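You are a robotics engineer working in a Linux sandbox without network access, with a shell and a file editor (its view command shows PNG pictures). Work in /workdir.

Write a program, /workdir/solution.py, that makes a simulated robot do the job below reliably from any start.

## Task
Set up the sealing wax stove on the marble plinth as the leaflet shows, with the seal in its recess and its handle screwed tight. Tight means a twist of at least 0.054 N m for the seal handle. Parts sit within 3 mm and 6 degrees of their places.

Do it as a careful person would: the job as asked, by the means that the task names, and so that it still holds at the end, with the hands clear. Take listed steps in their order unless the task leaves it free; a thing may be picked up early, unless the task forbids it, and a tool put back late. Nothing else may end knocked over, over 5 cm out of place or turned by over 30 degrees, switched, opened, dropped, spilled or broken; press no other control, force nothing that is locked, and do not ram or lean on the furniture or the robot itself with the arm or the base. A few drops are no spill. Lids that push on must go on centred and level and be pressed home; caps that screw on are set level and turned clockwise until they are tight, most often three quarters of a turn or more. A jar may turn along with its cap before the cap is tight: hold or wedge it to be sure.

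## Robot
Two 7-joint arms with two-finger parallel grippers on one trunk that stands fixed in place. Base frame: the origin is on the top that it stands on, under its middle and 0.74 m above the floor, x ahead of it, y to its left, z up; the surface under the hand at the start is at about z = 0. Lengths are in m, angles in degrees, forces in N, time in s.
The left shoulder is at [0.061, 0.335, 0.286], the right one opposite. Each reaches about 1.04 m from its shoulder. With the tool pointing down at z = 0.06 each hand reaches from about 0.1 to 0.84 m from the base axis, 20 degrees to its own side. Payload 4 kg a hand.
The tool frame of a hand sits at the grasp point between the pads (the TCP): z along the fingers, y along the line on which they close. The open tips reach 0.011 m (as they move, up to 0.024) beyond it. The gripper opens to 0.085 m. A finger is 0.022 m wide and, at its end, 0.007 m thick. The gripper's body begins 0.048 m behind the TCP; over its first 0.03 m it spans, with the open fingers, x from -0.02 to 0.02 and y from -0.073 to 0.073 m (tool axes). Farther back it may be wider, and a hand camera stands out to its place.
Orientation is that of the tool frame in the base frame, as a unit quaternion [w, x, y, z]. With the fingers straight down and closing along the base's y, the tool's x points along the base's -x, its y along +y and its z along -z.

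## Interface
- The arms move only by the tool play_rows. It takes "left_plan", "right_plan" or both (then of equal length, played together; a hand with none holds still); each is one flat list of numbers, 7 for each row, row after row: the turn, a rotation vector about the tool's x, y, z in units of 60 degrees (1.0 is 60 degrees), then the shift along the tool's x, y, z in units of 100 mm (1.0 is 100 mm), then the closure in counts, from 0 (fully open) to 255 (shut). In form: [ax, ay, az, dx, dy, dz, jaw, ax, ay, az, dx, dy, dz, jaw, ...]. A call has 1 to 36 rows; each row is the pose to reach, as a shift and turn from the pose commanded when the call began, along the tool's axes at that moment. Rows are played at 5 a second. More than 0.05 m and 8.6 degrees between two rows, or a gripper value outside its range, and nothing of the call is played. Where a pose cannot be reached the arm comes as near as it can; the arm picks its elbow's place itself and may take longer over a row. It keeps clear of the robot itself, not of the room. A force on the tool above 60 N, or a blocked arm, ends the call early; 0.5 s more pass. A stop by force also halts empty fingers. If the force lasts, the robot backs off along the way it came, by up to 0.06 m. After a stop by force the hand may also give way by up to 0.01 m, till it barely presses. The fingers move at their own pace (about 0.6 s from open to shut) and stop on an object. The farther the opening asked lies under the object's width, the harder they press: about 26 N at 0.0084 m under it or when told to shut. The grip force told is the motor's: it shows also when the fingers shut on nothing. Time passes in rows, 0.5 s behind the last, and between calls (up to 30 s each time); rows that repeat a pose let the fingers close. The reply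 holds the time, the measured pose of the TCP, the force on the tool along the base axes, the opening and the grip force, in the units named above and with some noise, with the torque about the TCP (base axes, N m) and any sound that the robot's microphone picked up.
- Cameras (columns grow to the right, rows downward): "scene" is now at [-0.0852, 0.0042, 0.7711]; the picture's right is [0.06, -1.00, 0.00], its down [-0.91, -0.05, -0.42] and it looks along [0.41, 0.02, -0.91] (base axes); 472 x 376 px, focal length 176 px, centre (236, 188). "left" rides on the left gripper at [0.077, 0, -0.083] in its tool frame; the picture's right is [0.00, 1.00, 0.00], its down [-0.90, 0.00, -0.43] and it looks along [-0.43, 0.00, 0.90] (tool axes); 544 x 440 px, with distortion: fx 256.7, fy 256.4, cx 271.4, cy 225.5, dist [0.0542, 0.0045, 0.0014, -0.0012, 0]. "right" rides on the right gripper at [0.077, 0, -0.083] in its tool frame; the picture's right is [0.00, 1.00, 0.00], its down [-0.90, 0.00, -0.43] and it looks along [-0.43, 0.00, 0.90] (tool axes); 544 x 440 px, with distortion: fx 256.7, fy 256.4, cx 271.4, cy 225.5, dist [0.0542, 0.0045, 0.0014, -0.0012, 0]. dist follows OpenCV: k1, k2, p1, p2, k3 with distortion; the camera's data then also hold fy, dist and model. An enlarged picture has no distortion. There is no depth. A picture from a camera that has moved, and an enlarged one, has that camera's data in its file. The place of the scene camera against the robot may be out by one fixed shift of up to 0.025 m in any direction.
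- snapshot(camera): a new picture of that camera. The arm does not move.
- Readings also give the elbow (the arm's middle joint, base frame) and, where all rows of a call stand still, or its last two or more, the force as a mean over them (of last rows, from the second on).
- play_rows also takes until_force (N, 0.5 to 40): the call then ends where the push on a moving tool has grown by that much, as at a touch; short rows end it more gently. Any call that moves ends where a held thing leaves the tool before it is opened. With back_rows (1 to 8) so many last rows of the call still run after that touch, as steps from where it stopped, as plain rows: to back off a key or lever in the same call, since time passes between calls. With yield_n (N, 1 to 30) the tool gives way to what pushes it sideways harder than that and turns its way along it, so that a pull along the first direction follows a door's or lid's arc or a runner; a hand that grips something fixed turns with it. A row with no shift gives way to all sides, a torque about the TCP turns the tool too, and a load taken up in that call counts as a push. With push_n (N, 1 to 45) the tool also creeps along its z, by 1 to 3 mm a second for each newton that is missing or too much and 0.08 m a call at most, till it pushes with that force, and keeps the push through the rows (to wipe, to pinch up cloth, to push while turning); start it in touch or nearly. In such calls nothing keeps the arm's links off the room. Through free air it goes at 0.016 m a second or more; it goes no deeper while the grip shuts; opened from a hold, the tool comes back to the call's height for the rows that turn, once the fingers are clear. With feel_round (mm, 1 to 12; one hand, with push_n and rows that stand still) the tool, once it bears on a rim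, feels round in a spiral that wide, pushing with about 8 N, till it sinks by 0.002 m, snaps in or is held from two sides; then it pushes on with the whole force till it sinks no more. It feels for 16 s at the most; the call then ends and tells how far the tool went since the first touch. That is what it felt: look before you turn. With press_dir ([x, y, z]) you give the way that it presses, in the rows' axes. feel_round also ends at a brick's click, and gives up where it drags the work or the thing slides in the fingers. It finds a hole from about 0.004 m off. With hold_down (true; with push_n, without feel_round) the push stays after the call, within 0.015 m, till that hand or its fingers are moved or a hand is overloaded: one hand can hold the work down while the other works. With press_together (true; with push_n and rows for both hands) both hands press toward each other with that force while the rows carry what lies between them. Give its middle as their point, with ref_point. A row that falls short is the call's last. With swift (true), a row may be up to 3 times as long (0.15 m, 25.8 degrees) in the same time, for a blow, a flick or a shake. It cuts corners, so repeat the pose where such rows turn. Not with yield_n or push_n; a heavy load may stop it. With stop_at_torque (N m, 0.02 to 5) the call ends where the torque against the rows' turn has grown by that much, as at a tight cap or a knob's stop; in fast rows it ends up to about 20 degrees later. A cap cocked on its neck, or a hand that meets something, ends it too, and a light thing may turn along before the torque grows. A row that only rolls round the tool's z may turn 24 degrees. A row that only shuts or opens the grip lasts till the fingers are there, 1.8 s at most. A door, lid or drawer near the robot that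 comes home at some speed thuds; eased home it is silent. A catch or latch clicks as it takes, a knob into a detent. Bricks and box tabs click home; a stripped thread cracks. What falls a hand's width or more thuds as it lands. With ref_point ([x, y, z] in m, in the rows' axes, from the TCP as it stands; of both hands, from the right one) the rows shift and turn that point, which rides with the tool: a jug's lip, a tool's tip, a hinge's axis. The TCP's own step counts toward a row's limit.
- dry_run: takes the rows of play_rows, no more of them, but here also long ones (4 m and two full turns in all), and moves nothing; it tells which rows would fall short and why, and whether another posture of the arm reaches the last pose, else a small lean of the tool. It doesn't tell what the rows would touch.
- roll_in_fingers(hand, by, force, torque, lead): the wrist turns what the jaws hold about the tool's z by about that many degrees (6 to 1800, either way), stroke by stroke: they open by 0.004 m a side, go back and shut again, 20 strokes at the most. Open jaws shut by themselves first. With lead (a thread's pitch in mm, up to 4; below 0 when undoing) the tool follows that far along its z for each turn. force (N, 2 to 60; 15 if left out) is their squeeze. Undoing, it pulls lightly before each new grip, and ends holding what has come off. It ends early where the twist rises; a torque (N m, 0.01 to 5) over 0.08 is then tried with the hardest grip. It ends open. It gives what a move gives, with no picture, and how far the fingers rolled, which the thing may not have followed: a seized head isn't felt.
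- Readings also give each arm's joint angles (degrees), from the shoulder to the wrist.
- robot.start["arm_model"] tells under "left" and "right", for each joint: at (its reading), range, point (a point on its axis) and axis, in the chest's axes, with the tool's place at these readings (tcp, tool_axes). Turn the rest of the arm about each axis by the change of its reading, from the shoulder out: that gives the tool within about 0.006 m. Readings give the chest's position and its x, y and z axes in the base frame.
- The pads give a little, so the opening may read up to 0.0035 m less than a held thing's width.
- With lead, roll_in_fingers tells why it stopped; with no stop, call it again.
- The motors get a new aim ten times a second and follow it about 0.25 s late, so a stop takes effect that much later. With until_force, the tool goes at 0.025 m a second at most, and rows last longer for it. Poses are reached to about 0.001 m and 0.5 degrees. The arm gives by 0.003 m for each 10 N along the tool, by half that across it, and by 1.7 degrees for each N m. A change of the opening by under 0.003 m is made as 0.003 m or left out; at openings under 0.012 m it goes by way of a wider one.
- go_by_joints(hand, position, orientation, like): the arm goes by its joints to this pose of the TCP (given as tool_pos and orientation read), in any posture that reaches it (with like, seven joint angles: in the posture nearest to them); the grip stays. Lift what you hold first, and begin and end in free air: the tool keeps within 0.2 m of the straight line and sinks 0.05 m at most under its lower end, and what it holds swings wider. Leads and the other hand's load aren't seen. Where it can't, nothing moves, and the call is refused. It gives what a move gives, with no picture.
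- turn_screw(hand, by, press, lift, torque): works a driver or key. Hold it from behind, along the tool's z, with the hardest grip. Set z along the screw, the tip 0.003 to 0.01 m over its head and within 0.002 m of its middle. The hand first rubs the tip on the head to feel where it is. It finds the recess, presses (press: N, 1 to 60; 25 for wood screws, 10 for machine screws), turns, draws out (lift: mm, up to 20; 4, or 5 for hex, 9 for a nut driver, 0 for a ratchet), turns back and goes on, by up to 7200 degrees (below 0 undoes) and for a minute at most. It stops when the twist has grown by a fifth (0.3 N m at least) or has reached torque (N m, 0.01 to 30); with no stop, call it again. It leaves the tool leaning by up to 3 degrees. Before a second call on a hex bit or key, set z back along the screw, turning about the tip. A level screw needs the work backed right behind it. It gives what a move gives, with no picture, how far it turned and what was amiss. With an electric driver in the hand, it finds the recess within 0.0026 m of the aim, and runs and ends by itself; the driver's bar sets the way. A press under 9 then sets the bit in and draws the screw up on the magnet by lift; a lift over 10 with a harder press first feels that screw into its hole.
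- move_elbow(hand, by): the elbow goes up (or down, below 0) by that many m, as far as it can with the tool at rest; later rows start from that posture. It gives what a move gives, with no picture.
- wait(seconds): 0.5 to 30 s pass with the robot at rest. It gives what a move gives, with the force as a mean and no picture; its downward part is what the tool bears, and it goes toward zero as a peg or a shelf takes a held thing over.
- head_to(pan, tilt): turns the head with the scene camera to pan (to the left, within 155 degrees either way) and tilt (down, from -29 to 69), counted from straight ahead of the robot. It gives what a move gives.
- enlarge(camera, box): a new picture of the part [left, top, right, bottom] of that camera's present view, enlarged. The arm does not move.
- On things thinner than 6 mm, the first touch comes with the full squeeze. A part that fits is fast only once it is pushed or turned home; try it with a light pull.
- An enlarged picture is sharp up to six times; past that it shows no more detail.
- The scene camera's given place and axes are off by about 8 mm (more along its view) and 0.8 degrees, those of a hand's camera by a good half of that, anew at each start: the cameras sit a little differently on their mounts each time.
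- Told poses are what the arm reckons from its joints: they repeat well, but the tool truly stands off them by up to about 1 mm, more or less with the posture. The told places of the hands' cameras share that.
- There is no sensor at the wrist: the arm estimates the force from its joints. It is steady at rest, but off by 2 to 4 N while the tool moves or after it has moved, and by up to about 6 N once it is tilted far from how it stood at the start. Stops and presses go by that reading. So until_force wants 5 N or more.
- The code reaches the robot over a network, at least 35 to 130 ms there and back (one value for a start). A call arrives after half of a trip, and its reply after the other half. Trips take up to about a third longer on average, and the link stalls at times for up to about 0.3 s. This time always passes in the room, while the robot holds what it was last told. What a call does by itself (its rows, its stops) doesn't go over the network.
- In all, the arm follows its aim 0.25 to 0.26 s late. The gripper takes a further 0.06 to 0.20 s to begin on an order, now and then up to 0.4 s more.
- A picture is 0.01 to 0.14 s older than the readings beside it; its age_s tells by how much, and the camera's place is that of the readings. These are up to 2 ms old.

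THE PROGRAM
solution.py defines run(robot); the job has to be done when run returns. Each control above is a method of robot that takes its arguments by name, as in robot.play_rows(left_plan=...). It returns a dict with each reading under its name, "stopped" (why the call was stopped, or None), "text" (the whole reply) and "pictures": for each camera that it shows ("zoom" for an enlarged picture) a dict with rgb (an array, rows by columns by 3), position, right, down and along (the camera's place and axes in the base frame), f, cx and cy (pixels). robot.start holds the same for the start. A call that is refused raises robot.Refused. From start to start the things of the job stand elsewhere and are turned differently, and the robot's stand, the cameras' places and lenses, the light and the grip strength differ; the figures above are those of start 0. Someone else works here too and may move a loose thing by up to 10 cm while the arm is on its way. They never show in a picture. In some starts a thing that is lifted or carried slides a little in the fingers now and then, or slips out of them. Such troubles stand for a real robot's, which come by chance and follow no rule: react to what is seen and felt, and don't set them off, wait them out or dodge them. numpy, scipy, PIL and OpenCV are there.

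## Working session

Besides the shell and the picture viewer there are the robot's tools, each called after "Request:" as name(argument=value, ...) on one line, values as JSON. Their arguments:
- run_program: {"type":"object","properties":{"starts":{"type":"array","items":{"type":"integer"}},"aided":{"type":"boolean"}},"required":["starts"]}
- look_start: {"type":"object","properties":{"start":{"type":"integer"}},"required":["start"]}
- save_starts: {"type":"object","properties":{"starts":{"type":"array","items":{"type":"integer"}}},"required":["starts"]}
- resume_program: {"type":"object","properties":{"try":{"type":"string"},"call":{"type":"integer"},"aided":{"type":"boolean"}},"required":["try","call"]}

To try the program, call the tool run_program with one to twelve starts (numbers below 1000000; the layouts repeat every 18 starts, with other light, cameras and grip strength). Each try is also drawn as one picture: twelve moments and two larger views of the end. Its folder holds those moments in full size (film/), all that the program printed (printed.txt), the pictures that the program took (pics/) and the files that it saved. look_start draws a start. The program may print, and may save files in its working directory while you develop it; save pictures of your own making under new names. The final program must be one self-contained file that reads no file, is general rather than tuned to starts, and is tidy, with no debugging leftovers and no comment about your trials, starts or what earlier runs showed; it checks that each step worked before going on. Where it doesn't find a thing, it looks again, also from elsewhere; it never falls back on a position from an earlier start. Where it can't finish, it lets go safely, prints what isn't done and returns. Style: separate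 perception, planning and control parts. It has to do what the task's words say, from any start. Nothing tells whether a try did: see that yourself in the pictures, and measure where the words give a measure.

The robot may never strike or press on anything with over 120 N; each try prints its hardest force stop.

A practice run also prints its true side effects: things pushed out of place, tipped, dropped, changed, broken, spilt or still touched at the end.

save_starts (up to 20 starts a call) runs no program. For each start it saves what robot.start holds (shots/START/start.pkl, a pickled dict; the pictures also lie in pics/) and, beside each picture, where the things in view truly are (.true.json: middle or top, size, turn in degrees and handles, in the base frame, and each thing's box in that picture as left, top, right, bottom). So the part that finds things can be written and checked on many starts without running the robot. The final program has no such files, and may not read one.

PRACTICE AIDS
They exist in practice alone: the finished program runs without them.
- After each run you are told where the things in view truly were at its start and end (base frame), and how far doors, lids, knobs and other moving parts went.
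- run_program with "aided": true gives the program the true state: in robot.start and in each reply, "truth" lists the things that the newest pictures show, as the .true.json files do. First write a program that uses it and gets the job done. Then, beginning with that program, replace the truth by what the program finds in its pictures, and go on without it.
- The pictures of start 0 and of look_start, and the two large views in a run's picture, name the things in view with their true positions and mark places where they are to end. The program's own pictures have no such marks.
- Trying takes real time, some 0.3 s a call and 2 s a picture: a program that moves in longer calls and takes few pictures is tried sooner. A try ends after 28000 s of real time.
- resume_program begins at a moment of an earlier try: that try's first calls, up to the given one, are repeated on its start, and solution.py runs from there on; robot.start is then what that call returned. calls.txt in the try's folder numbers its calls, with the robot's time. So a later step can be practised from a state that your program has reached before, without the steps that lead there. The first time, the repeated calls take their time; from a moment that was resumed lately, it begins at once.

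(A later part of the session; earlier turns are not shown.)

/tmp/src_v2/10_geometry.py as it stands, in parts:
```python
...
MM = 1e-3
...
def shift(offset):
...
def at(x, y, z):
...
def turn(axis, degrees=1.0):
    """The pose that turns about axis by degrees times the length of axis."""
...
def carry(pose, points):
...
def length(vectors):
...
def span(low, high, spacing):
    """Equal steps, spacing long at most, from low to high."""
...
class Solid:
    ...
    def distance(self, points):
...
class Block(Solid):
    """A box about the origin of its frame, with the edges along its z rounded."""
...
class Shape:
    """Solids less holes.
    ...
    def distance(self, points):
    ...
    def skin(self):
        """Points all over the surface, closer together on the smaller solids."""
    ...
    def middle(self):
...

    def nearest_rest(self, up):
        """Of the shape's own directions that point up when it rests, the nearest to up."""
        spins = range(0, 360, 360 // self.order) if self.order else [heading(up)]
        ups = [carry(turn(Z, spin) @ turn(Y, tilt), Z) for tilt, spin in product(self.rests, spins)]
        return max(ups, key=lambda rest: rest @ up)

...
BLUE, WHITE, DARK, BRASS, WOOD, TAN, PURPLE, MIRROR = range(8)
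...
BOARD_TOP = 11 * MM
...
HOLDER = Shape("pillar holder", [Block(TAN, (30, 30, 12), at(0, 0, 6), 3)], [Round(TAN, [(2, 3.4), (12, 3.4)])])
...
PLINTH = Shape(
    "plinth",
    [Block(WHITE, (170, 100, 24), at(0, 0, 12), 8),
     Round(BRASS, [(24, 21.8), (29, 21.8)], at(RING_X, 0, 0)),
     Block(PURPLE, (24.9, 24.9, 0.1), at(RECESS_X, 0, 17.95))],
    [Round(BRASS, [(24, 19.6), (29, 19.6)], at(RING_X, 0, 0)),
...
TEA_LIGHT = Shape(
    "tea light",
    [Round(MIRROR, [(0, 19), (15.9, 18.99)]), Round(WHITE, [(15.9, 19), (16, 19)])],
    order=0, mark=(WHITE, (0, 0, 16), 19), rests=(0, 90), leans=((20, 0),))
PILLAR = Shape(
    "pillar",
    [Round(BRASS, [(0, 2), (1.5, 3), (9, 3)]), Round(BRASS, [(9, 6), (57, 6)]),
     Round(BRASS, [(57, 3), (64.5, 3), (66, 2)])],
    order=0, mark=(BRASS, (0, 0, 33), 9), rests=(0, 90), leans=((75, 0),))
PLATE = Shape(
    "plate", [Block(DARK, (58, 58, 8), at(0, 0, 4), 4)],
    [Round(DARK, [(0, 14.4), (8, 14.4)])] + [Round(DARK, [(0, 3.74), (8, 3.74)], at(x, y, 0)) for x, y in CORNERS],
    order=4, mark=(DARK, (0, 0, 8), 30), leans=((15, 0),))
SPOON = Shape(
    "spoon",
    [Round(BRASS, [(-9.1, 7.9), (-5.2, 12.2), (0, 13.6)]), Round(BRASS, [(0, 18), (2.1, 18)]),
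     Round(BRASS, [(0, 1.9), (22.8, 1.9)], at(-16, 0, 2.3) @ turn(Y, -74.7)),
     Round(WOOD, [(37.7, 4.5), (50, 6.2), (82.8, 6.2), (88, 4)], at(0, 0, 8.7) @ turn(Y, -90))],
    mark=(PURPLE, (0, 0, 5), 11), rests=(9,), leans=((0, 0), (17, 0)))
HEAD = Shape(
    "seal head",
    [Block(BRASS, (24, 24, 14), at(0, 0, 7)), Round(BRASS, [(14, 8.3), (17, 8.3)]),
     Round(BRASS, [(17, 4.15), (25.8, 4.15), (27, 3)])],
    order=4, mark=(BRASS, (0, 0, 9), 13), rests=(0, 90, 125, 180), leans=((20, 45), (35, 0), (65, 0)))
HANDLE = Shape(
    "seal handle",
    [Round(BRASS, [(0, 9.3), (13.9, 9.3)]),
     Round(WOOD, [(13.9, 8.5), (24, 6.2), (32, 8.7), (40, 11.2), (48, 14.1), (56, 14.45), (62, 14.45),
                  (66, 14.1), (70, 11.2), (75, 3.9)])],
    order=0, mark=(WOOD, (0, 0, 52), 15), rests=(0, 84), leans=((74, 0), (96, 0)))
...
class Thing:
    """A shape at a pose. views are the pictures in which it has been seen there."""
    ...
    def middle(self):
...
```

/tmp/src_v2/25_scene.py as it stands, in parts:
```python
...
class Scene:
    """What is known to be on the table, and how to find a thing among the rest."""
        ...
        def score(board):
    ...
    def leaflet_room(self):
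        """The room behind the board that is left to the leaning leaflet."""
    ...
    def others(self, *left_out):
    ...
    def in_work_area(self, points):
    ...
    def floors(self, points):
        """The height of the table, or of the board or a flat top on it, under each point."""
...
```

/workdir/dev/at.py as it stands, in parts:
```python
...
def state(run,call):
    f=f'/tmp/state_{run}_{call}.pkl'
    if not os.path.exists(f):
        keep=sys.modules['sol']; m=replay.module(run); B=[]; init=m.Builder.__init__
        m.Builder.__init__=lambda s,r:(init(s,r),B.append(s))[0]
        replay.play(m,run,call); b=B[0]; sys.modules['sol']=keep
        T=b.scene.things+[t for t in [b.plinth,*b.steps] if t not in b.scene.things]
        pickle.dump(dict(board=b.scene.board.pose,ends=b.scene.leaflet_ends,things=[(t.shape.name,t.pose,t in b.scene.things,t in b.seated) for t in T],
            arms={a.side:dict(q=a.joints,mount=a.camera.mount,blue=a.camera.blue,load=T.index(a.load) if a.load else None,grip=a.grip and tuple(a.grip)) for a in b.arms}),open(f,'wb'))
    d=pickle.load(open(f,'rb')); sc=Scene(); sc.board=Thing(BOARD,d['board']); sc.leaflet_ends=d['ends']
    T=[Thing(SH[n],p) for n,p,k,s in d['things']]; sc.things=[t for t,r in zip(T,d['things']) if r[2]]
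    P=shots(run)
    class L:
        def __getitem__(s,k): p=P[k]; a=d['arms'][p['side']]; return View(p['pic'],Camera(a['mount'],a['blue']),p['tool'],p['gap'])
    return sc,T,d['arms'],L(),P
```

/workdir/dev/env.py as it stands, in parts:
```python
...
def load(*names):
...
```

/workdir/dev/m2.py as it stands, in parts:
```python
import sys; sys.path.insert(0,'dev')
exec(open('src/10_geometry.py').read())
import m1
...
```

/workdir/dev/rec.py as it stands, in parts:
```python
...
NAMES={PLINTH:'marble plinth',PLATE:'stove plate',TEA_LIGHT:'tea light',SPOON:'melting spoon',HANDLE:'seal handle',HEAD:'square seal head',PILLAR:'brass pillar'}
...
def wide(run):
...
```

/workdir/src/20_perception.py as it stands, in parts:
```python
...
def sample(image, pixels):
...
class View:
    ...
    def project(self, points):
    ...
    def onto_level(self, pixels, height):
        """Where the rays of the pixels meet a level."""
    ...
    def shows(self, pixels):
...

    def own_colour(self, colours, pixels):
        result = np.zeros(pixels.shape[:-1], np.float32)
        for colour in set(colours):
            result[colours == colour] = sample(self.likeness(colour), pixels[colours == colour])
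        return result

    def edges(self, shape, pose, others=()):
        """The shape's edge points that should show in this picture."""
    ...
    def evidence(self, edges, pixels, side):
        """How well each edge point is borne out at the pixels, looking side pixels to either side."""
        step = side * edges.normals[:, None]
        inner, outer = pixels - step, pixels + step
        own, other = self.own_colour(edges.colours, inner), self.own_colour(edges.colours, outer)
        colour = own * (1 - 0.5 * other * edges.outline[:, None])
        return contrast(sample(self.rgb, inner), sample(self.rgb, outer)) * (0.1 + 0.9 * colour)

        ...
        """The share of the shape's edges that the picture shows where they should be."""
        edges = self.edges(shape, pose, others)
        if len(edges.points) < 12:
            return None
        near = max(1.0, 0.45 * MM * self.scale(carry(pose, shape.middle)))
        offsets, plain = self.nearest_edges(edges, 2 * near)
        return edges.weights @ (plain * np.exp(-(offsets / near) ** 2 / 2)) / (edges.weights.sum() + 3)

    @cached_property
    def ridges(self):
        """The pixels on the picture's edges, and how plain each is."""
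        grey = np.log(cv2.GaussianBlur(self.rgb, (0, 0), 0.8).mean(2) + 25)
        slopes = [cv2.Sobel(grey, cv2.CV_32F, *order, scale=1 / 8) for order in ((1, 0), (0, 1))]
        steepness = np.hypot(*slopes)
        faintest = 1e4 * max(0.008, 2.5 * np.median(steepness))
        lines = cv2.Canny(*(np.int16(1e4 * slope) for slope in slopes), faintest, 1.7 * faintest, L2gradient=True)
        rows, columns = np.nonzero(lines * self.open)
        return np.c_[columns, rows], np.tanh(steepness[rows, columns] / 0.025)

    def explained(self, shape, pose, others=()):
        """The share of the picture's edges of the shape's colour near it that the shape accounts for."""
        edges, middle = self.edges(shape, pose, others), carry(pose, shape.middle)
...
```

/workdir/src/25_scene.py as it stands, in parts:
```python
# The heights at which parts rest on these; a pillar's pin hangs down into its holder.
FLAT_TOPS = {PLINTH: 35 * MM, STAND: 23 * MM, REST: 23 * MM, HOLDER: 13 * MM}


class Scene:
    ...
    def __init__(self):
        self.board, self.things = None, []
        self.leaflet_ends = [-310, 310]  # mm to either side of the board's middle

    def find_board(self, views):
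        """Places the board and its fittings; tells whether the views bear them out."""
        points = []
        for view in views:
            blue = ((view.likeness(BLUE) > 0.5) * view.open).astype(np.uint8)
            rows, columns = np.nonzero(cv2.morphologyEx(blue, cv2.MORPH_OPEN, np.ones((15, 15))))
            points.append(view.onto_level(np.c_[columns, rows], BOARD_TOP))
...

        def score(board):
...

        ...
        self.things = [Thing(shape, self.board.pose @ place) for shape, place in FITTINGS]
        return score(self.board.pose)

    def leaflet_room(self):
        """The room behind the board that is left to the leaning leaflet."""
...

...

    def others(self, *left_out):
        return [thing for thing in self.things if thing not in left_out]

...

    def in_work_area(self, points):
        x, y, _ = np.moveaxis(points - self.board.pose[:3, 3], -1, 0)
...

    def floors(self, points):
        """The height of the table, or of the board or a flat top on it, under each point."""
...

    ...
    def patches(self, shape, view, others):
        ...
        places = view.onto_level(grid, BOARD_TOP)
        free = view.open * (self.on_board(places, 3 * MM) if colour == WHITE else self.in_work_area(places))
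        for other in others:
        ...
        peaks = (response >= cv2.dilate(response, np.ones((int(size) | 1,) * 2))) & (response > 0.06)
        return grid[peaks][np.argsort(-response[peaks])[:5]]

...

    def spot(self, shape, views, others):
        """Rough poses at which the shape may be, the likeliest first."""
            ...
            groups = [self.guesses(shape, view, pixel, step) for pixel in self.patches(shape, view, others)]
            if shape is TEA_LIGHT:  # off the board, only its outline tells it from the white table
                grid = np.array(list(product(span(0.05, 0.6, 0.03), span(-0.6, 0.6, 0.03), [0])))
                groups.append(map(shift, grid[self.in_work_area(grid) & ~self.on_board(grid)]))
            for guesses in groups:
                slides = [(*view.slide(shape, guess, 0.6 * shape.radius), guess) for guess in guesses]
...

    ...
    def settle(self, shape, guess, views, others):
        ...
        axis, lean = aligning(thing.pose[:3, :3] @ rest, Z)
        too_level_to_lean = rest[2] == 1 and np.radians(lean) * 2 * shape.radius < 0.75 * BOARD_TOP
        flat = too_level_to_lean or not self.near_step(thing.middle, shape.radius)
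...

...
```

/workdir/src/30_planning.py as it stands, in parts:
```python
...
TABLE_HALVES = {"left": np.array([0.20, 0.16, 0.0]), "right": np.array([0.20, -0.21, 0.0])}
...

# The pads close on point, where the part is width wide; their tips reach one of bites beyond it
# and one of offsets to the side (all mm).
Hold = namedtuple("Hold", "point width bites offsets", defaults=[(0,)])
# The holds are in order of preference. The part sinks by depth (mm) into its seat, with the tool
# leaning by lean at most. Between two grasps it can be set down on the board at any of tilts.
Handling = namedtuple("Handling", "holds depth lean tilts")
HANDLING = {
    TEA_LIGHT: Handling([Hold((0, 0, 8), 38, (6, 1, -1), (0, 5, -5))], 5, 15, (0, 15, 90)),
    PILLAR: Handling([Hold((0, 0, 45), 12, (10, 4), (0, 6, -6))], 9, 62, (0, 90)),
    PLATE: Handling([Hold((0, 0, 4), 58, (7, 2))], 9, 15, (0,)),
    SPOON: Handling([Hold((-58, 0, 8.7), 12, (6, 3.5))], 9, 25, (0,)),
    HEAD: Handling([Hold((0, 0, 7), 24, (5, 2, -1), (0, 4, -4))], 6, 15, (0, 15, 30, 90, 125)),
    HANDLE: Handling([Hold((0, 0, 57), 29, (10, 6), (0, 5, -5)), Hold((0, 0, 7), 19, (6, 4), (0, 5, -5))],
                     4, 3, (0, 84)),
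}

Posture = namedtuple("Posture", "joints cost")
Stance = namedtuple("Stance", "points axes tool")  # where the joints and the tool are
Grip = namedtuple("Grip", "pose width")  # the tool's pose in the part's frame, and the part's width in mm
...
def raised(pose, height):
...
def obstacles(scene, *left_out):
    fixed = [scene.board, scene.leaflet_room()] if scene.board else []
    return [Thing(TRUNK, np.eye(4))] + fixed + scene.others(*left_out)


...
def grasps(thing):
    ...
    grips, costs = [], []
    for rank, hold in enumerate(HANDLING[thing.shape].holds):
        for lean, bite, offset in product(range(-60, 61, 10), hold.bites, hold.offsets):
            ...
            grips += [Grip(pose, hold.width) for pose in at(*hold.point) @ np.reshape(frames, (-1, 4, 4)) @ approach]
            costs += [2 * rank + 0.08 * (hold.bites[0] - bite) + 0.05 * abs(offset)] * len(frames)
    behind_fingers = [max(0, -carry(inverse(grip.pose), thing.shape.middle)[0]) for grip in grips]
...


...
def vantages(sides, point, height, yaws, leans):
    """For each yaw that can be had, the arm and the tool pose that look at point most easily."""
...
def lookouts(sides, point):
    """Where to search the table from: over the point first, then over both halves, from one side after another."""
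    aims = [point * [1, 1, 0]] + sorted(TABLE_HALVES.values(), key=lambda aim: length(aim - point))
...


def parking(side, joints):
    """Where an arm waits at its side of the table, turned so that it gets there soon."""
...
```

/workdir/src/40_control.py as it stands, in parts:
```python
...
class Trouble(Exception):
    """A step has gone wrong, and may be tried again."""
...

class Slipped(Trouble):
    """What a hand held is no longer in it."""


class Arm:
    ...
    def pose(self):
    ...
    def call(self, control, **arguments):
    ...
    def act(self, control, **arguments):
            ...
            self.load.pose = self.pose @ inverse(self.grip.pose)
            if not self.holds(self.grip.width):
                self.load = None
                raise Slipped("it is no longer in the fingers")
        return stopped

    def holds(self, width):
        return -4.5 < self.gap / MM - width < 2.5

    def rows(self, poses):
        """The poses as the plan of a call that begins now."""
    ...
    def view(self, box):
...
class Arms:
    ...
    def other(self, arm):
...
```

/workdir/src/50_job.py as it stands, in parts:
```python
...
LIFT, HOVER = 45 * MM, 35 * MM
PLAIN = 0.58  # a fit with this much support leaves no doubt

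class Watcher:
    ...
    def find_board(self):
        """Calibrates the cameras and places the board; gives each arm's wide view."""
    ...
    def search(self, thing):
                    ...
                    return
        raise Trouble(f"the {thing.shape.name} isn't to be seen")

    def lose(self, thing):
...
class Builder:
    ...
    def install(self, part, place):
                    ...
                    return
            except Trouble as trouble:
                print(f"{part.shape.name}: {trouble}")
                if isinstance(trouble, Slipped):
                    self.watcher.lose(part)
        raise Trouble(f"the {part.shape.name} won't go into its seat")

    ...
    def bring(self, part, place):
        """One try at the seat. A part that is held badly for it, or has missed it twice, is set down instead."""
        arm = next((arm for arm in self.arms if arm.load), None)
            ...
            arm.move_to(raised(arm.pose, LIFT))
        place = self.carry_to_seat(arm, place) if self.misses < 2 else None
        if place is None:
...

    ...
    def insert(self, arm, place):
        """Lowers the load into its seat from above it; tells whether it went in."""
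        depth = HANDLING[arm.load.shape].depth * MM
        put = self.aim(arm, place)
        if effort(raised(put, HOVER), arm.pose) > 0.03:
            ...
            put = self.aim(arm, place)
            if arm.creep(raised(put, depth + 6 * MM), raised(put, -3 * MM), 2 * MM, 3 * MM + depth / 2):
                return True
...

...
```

View /workdir/dev/v.png

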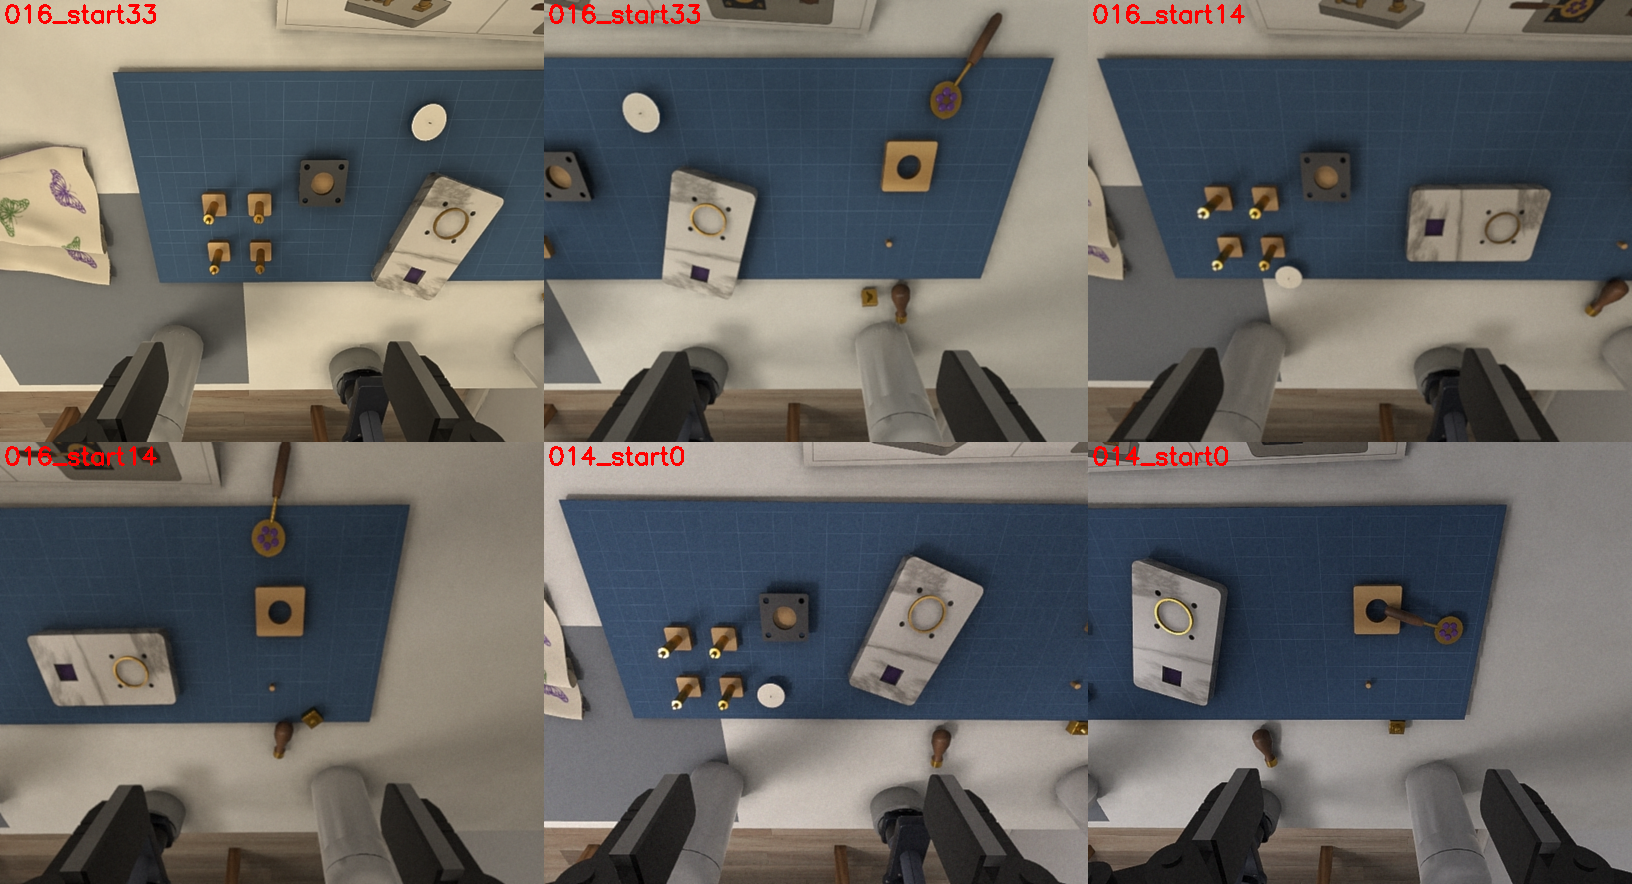

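```bash
cd /workdir && python - <<'E'
def sub(p,*pairs):
    s=open(p).read()
    for a,b in pairs:
        assert s.count(a)==1,(p,a,s.count(a)); s=s.replace(a,b)
    open(p,'w').write(s)
def between(p,a,b):
    s=open(p).read(); return s[s.index(a):s.index(b,s.index(a))]
open('/workdir/dev/ed.py','w').write('''def sub(p,*pairs):
    p='/workdir/'+p; s=open(p).read()
    for a,b in pairs:
        if isinstance(a,tuple): i=s.index(a[0]); a=s[i:s.index(a[1],i)] if a[1] else s[i:]
        assert s.count(a)==1,(p,a,s.count(a)); s=s.replace(a,b)
    open(p,'w').write(s)
''')
E
cd /workdir/dev && python - <<'E'
from ed import sub
sub('src/10_geometry.py',
('''    def nearest_rest(self, up):''','''    @cached_property
    def girth(self):
        return 2 * length(self.skin[:, :2]).max()

    def nearest_rest(self, up):'''))
sub('src/20_perception.py',
('''    def own_colour(self, colours, pixels):''','''    @cached_property
    def glare(self):
        """How far each pixel is washed out to white, as polished metal may be."""
        return np.clip((self.rgb[..., :2].min(2) - 225) / 20, 0, 1)

    def own_colour(self, colours, pixels):'''),
('''        colour = own * (1 - 0.5 * other''','''        own = np.maximum(own, sample(self.glare, inner) * (edges.colours == BRASS)[:, None])
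        colour = own * (1 - 0.5 * other'''))
sub('src/25_scene.py',
('''        self.board, self.things = None, []
        self.leaflet_ends = [-310, 310]  # mm to either side of the board's middle
''','''        self.board, self.leaflet, self.things = None, None, []
'''),
('''        return score(self.board.pose)
''','''        self.leaflet = self.find_leaflet(views)
        return score(self.board.pose)
'''),
(('    def leaflet_room(self):','    def others(self'),'''    def find_leaflet(self, views):
        """The room that the leaflet takes behind the board, by the edges seen there; all of it, if they are few."""
        origin = self.board.pose[:3, 3]
        x, y, _ = (np.vstack([view.onto_level(view.ridges[0], BOARD_TOP) for view in views]) - origin).T / MM
        marked = np.histogram(y[(x > 152) & (x < 230)], range(-400, 401, 10))[0] > 2
        shares = np.convolve(marked, np.ones(LEAFLET_WIDTH // 10), "valid") / (LEAFLET_WIDTH // 10)
        middles = (LEAFLET_WIDTH / 2 - 400 + 10 * np.arange(len(shares)))[shares > shares.max() - 0.03]
        low, high = middles[[0, -1]] if shares.max() > 0.6 else (-100, 100)
        place = at(158, (low + high) / 2, 0) @ turn(Y, 27) @ at(20, 0, 150)
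        return Thing(Shape("leaflet", [Block(WHITE, (40, LEAFLET_WIDTH + high - low + 10, 300), place)]), shift(origin))

    def record(self, thing, pose, views):
        thing.pose, thing.views = pose, views
        self.things = self.others(thing) + [thing]

'''),
('''HOLDER: 13 * MM}
''','''HOLDER: 13 * MM}
LEAFLET_WIDTH = 420  # mm
'''),
(('    def in_work_area(self','    def floors('),'''    def on_table(self, points):
        """Whether the points are on the table, and not where the leaflet stands."""
        x, y, _ = np.moveaxis(points - self.board.pose[:3, 3], -1, 0)
        behind = (x > 0.165) & (abs(points[..., 1] - self.leaflet.middle[1]) < (LEAFLET_WIDTH / 2 + 15) * MM)
        return (x > -0.37) & (x < 0.35) & (abs(y) < 0.8) & ~behind

'''),
('else self.in_work_area(places))','else self.on_table(places))'),
('np.argsort(-response[peaks])[:5]]','np.argsort(-response[peaks])[:7]]'),
(('            if shape is TEA_LIGHT:','            for guesses in groups'),'''            if shape is TEA_LIGHT:  # only its outline tells it from the white table and plinth
                groups.append(map(shift, self.free_places(view, others)))
'''),
('''    def spot(self, shape''','''    def free_places(self, view, others):
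        """Places 25 mm apart all over the floors in view, where none of the others is."""
        grid = np.array(list(product(span(-0.05, 0.7, 0.025), span(-0.9, 0.9, 0.025), [0])))
        grid = grid[self.on_table(grid) & view.shows(view.project(grid))]
        grid[:, 2] = self.floors(grid)
        return grid[np.min([other.distance(grid + 10 * MM * Z) for other in others], 0) > 4 * MM]

    def spot(self, shape'''),
('np.radians(lean) * 2 * shape.radius <','np.radians(lean) * shape.girth <'))
sub('src/30_planning.py',
('[scene.board, scene.leaflet_room()]','[scene.board, scene.leaflet]'),
(('# The pads close on point','Posture = '),'''# The pads close on point, where the part is width wide; their tips reach one of bites beyond it
# and one of offsets to the side (all mm).
Hold = namedtuple("Hold", "point width bites offsets cost", defaults=[(0,), 0])
# The part sinks by depth into its seat and is pressed on by up to press (both mm), with the tool
# leaning by lean at most. Between two grasps it can be set down on the board at any of tilts.
Handling = namedtuple("Handling", "holds depth press lean tilts")
HANDLING = {
    TEA_LIGHT: Handling([Hold((0, 0, 8), 38, (6, 1, -1), (0, 5, -5))], 5, 3, 15, (0, 15, 90)),
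    PILLAR: Handling([Hold((0, 0, 45), 12, (10, 4), (0, 6, -6))], 9, 3, 62, (0, 90)),
    PLATE: Handling([Hold((0, 0, 4), 58, (7, 2))], 9, 3, 15, (0,)),
    SPOON: Handling([Hold((x, 0, 8.7), 12, (6, 3.5), cost=cost) for x, cost in ((-58, 0), (-68, 0.4), (-78, 1))],
                    9, 0, 25, (0,)),
    HEAD: Handling([Hold((0, 0, 7), 24, (5, 2, -1), (0, 4, -4))], 6, 3, 15, (0, 15, 30, 90, 125)),
    HANDLE: Handling([Hold((0, 0, 57), 29, (10, 6), (0, 5, -5)), Hold((0, 0, 7), 19, (6, 4), (0, 5, -5), 2)],
                     4, 3, 3, (0, 84)),
}

'''),
('for rank, hold in enumerate(HANDLING[thing.shape].holds):','for hold in HANDLING[thing.shape].holds:'),
('[2 * rank + 0.08','[hold.cost + 0.08'),
(('    """Where to search the table from','def parking'),'''    """Where to search the table from: over the point first, then over each quarter, from one side after another."""
    quarters = [*TABLE_HALVES.values(), np.array([0.20, 0.55, 0]), np.array([0.20, -0.58, 0])]
    aims = [point * [1, 1, 0]] + sorted(quarters, key=lambda aim: length(aim - point))
    for yaw, aim in product((0, 90, -90, 180), aims):
        yield from vantages(sides, aim, 0.40, [yaw], (-12, 7))


'''))
sub('src/40_control.py',
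('''class Slipped(Trouble):
    """What a hand held is no longer in it."""
''','''class Dropped(Trouble):
    """What a hand held is no longer in it."""


class Shifted(Trouble):
    """What a hand holds has slid so far that the fingers have it by another part."""


class Hopeless(Trouble):
    """Trying again won't help."""
'''),
('''            if not self.holds(self.grip.width):
                self.load = None
                raise Slipped("it is no longer in the fingers")
        return stopped
''','''            if not self.holds(self.grip.width):
                self.call("wait", seconds=1.0)
                if self.gap > 2 * MM:
                    self.grip = self.grip._replace(width=round(self.gap / MM))
                    raise Shifted("it has slid in the fingers")
                self.load = None
                raise Dropped("it has slipped out of the fingers")
        return stopped
'''))
sub('src/50_job.py',
('''        raise Trouble(f"the {thing.shape.name} isn't to be seen")''','''        raise Hopeless(f"the {thing.shape.name} isn't to be seen anywhere")'''),
('''            except Trouble as trouble:
                print(f"{part.shape.name}: {trouble}")
                if isinstance(trouble, Slipped):
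                    self.watcher.lose(part)
        raise Trouble(f"the {part.shape.name} won't go into its seat")''','''            except Hopeless:
                raise
            except Trouble as trouble:
                print(f"{part.shape.name}: {trouble}")
                if isinstance(trouble, Dropped):
                    self.watcher.lose(part)
                elif isinstance(trouble, Shifted):
                    self.misses = MOST_MISSES
        raise Hopeless(f"the {part.shape.name} won't go into its seat")'''),
('if self.misses < 2 else','if self.misses < MOST_MISSES else'),
('PLAIN = 0.58','MOST_MISSES = 2  # of its seat, after which a part is set down and taken anew\nPLAIN = 0.58'),
('or has missed it twice, is','or keeps missing it, is'),
('''        depth = HANDLING[arm.load.shape].depth * MM
''','''        depth, press = HANDLING[arm.load.shape].depth * MM, HANDLING[arm.load.shape].press * MM
'''),
('raised(put, -3 * MM), 2 * MM, 3 * MM + depth / 2)','raised(put, -press), 2 * MM, press + depth / 2)'))
sub('dev/at.py',("ends=b.scene.leaflet_ends,","leaflet=getattr(b.scene,'leaflet',None) and (b.scene.leaflet.shape.solids[0].half,b.scene.leaflet.shape.solids[0].frame),"),
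("sc.leaflet_ends=d['ends']","h,fr=d.get('leaflet') or (np.array([20,215,150])*MM,at(158,0,0)@turn(Y,27)@at(20,0,150)); sc.leaflet=Thing(Shape('leaflet',[Block(WHITE,h*2/MM,fr)]),shift(d['board'][:3,3]))"))
E
cat > /workdir/dev/u4.py <<'E'
from rec import *
for run in sys.argv[1:]:
    V,truth=wide(run); sc=Scene(); s=sc.find_board(V); b=sc.leaflet.shape.solids[0]
    out=[]
    for shape in (PLINTH,PLATE,TEA_LIGHT,SPOON,HANDLE,HEAD):
        t=truth.get(NAMES[shape])
        if shape is PLINTH:
            for h in [t for t in sc.things if t.shape is HOLDER]: sc.record(Thing(PILLAR,np.eye(4)),h.pose@at(0,0,2),[])
        t0=time.time(); R=sc.spot(shape,V,sc.things); k=[i for i,r in enumerate(R) if t and length(carry(r,shape.middle)-t['centre'])<0.025]
        out.append(f"{shape.name[-5:]}:{k[0] if k else None}/{time.time()-t0:.0f}s")
        if k: sc.record(Thing(shape,R[k[0]]),R[k[0]],[])
    print(run,f"{s:.2f} leaflet err {(sc.leaflet.middle[1]-truth['wax stove leaflet']['centre'][1])/MM:.0f} extra {b.half[1]/MM-210:.0f}",*out)
E
cd /workdir; bash dev/par.sh u4.py 012_start{0,1,2,3,5,6,7,10,11,12,13,14} 014_start{0,11,12,14} 015_start{23,24,31,33} 016_start{12,14,33}
```

```text
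012_start0 0.53 leaflet err -5 extra 35 linth:0/2s plate:0/1s light:0/3s spoon:0/1s andle:0/2s  head:0/1s
012_start2 0.58 leaflet err -6 extra 50 linth:0/2s plate:0/2s light:0/2s spoon:0/1s andle:0/2s  head:0/1s
012_start5 0.57 leaflet err -15 extra 40 linth:0/1s plate:0/1s light:0/3s spoon:0/1s andle:None/2s  head:0/1s
012_start7 0.61 leaflet err 0 extra 45 linth:0/2s plate:0/2s light:0/3s spoon:0/0s andle:0/1s  head:0/1s
012_start11 0.55 leaflet err -24 extra 50 linth:0/2s plate:0/1s light:0/3s spoon:0/1s andle:0/2s  head:0/0s
012_start13 0.53 leaflet err -3 extra 35 linth:0/2s plate:0/2s light:0/2s spoon:0/0s andle:0/3s  head:0/1s
014_start0 0.43 leaflet err -4 extra 20 linth:0/2s plate:0/1s light:0/3s spoon:0/1s andle:0/3s  head:0/1s
014_start12 0.50 leaflet err -5 extra 30 linth:1/2s plate:0/1s light:0/3s spoon:0/1s andle:0/2s  head:0/1s
015_start23 0.43 leaflet err -4 extra 30 linth:0/3s plate:0/1s light:0/3s spoon:0/1s andle:0/2s  head:None/1s
015_start31 0.43 leaflet err -10 extra 30 linth:1/3s plate:0/1s light:0/3s spoon:0/1s andle:0/3s  head:None/1s
016_start12 0.51 leaflet err -5 extra 30 linth:0/3s plate:0/1s light:None/3s spoon:0/1s andle:0/2s  head:0/1s
016_start33 0.49 leaflet err -5 extra 35 linth:0/3s plate:0/1s light:None/4s spoon:0/1s andle:0/2s  head:0/1s
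012_start1 0.54 leaflet err -13 extra 50 linth:1/1s plate:0/2s light:0/2s spoon:0/1s andle:0/2s  head:0/1s
012_start3 0.57 leaflet err -18 extra 40 linth:0/2s plate:0/1s light:0/2s spoon:0/0s andle:0/1s  head:0/0s
012_start6 0.52 leaflet err -21 extra 45 linth:1/1s plate:0/2s light:0/3s spoon:None/0s andle:0/2s  head:0/2s
012_start10 0.57 leaflet err -13 extra 40 linth:0/1s plate:0/2s light:0/3s spoon:0/1s andle:0/2s  head:0/1s
012_start12 0.55 leaflet err -4 extra 40 linth:0/1s plate:0/1s light:0/2s spoon:0/0s andle:0/1s  head:0/0s
012_start14 0.52 leaflet err -1 extra 35 linth:0/2s plate:0/2s light:0/3s spoon:0/1s andle:0/3s  head:0/0s
014_start11 0.43 leaflet err -13 extra 30 linth:0/2s plate:0/1s light:0/3s spoon:1/1s andle:0/2s  head:0/1s
014_start14 0.42 leaflet err -2 extra 25 linth:0/2s plate:0/2s light:0/3s spoon:0/0s andle:0/3s  head:0/1s
015_start24 0.50 leaflet err 2 extra 30 linth:0/3s plate:0/1s light:0/4s spoon:0/1s andle:0/2s  head:None/1s
015_start33 0.48 leaflet err 0 extra 30 linth:0/2s plate:0/1s light:0/3s spoon:0/1s andle:1/2s  head:0/1s
016_start14 0.41 leaflet err -2 extra 25 linth:0/1s plate:0/2s light:None/4s spoon:0/1s andle:0/3s  head:0/1s
```

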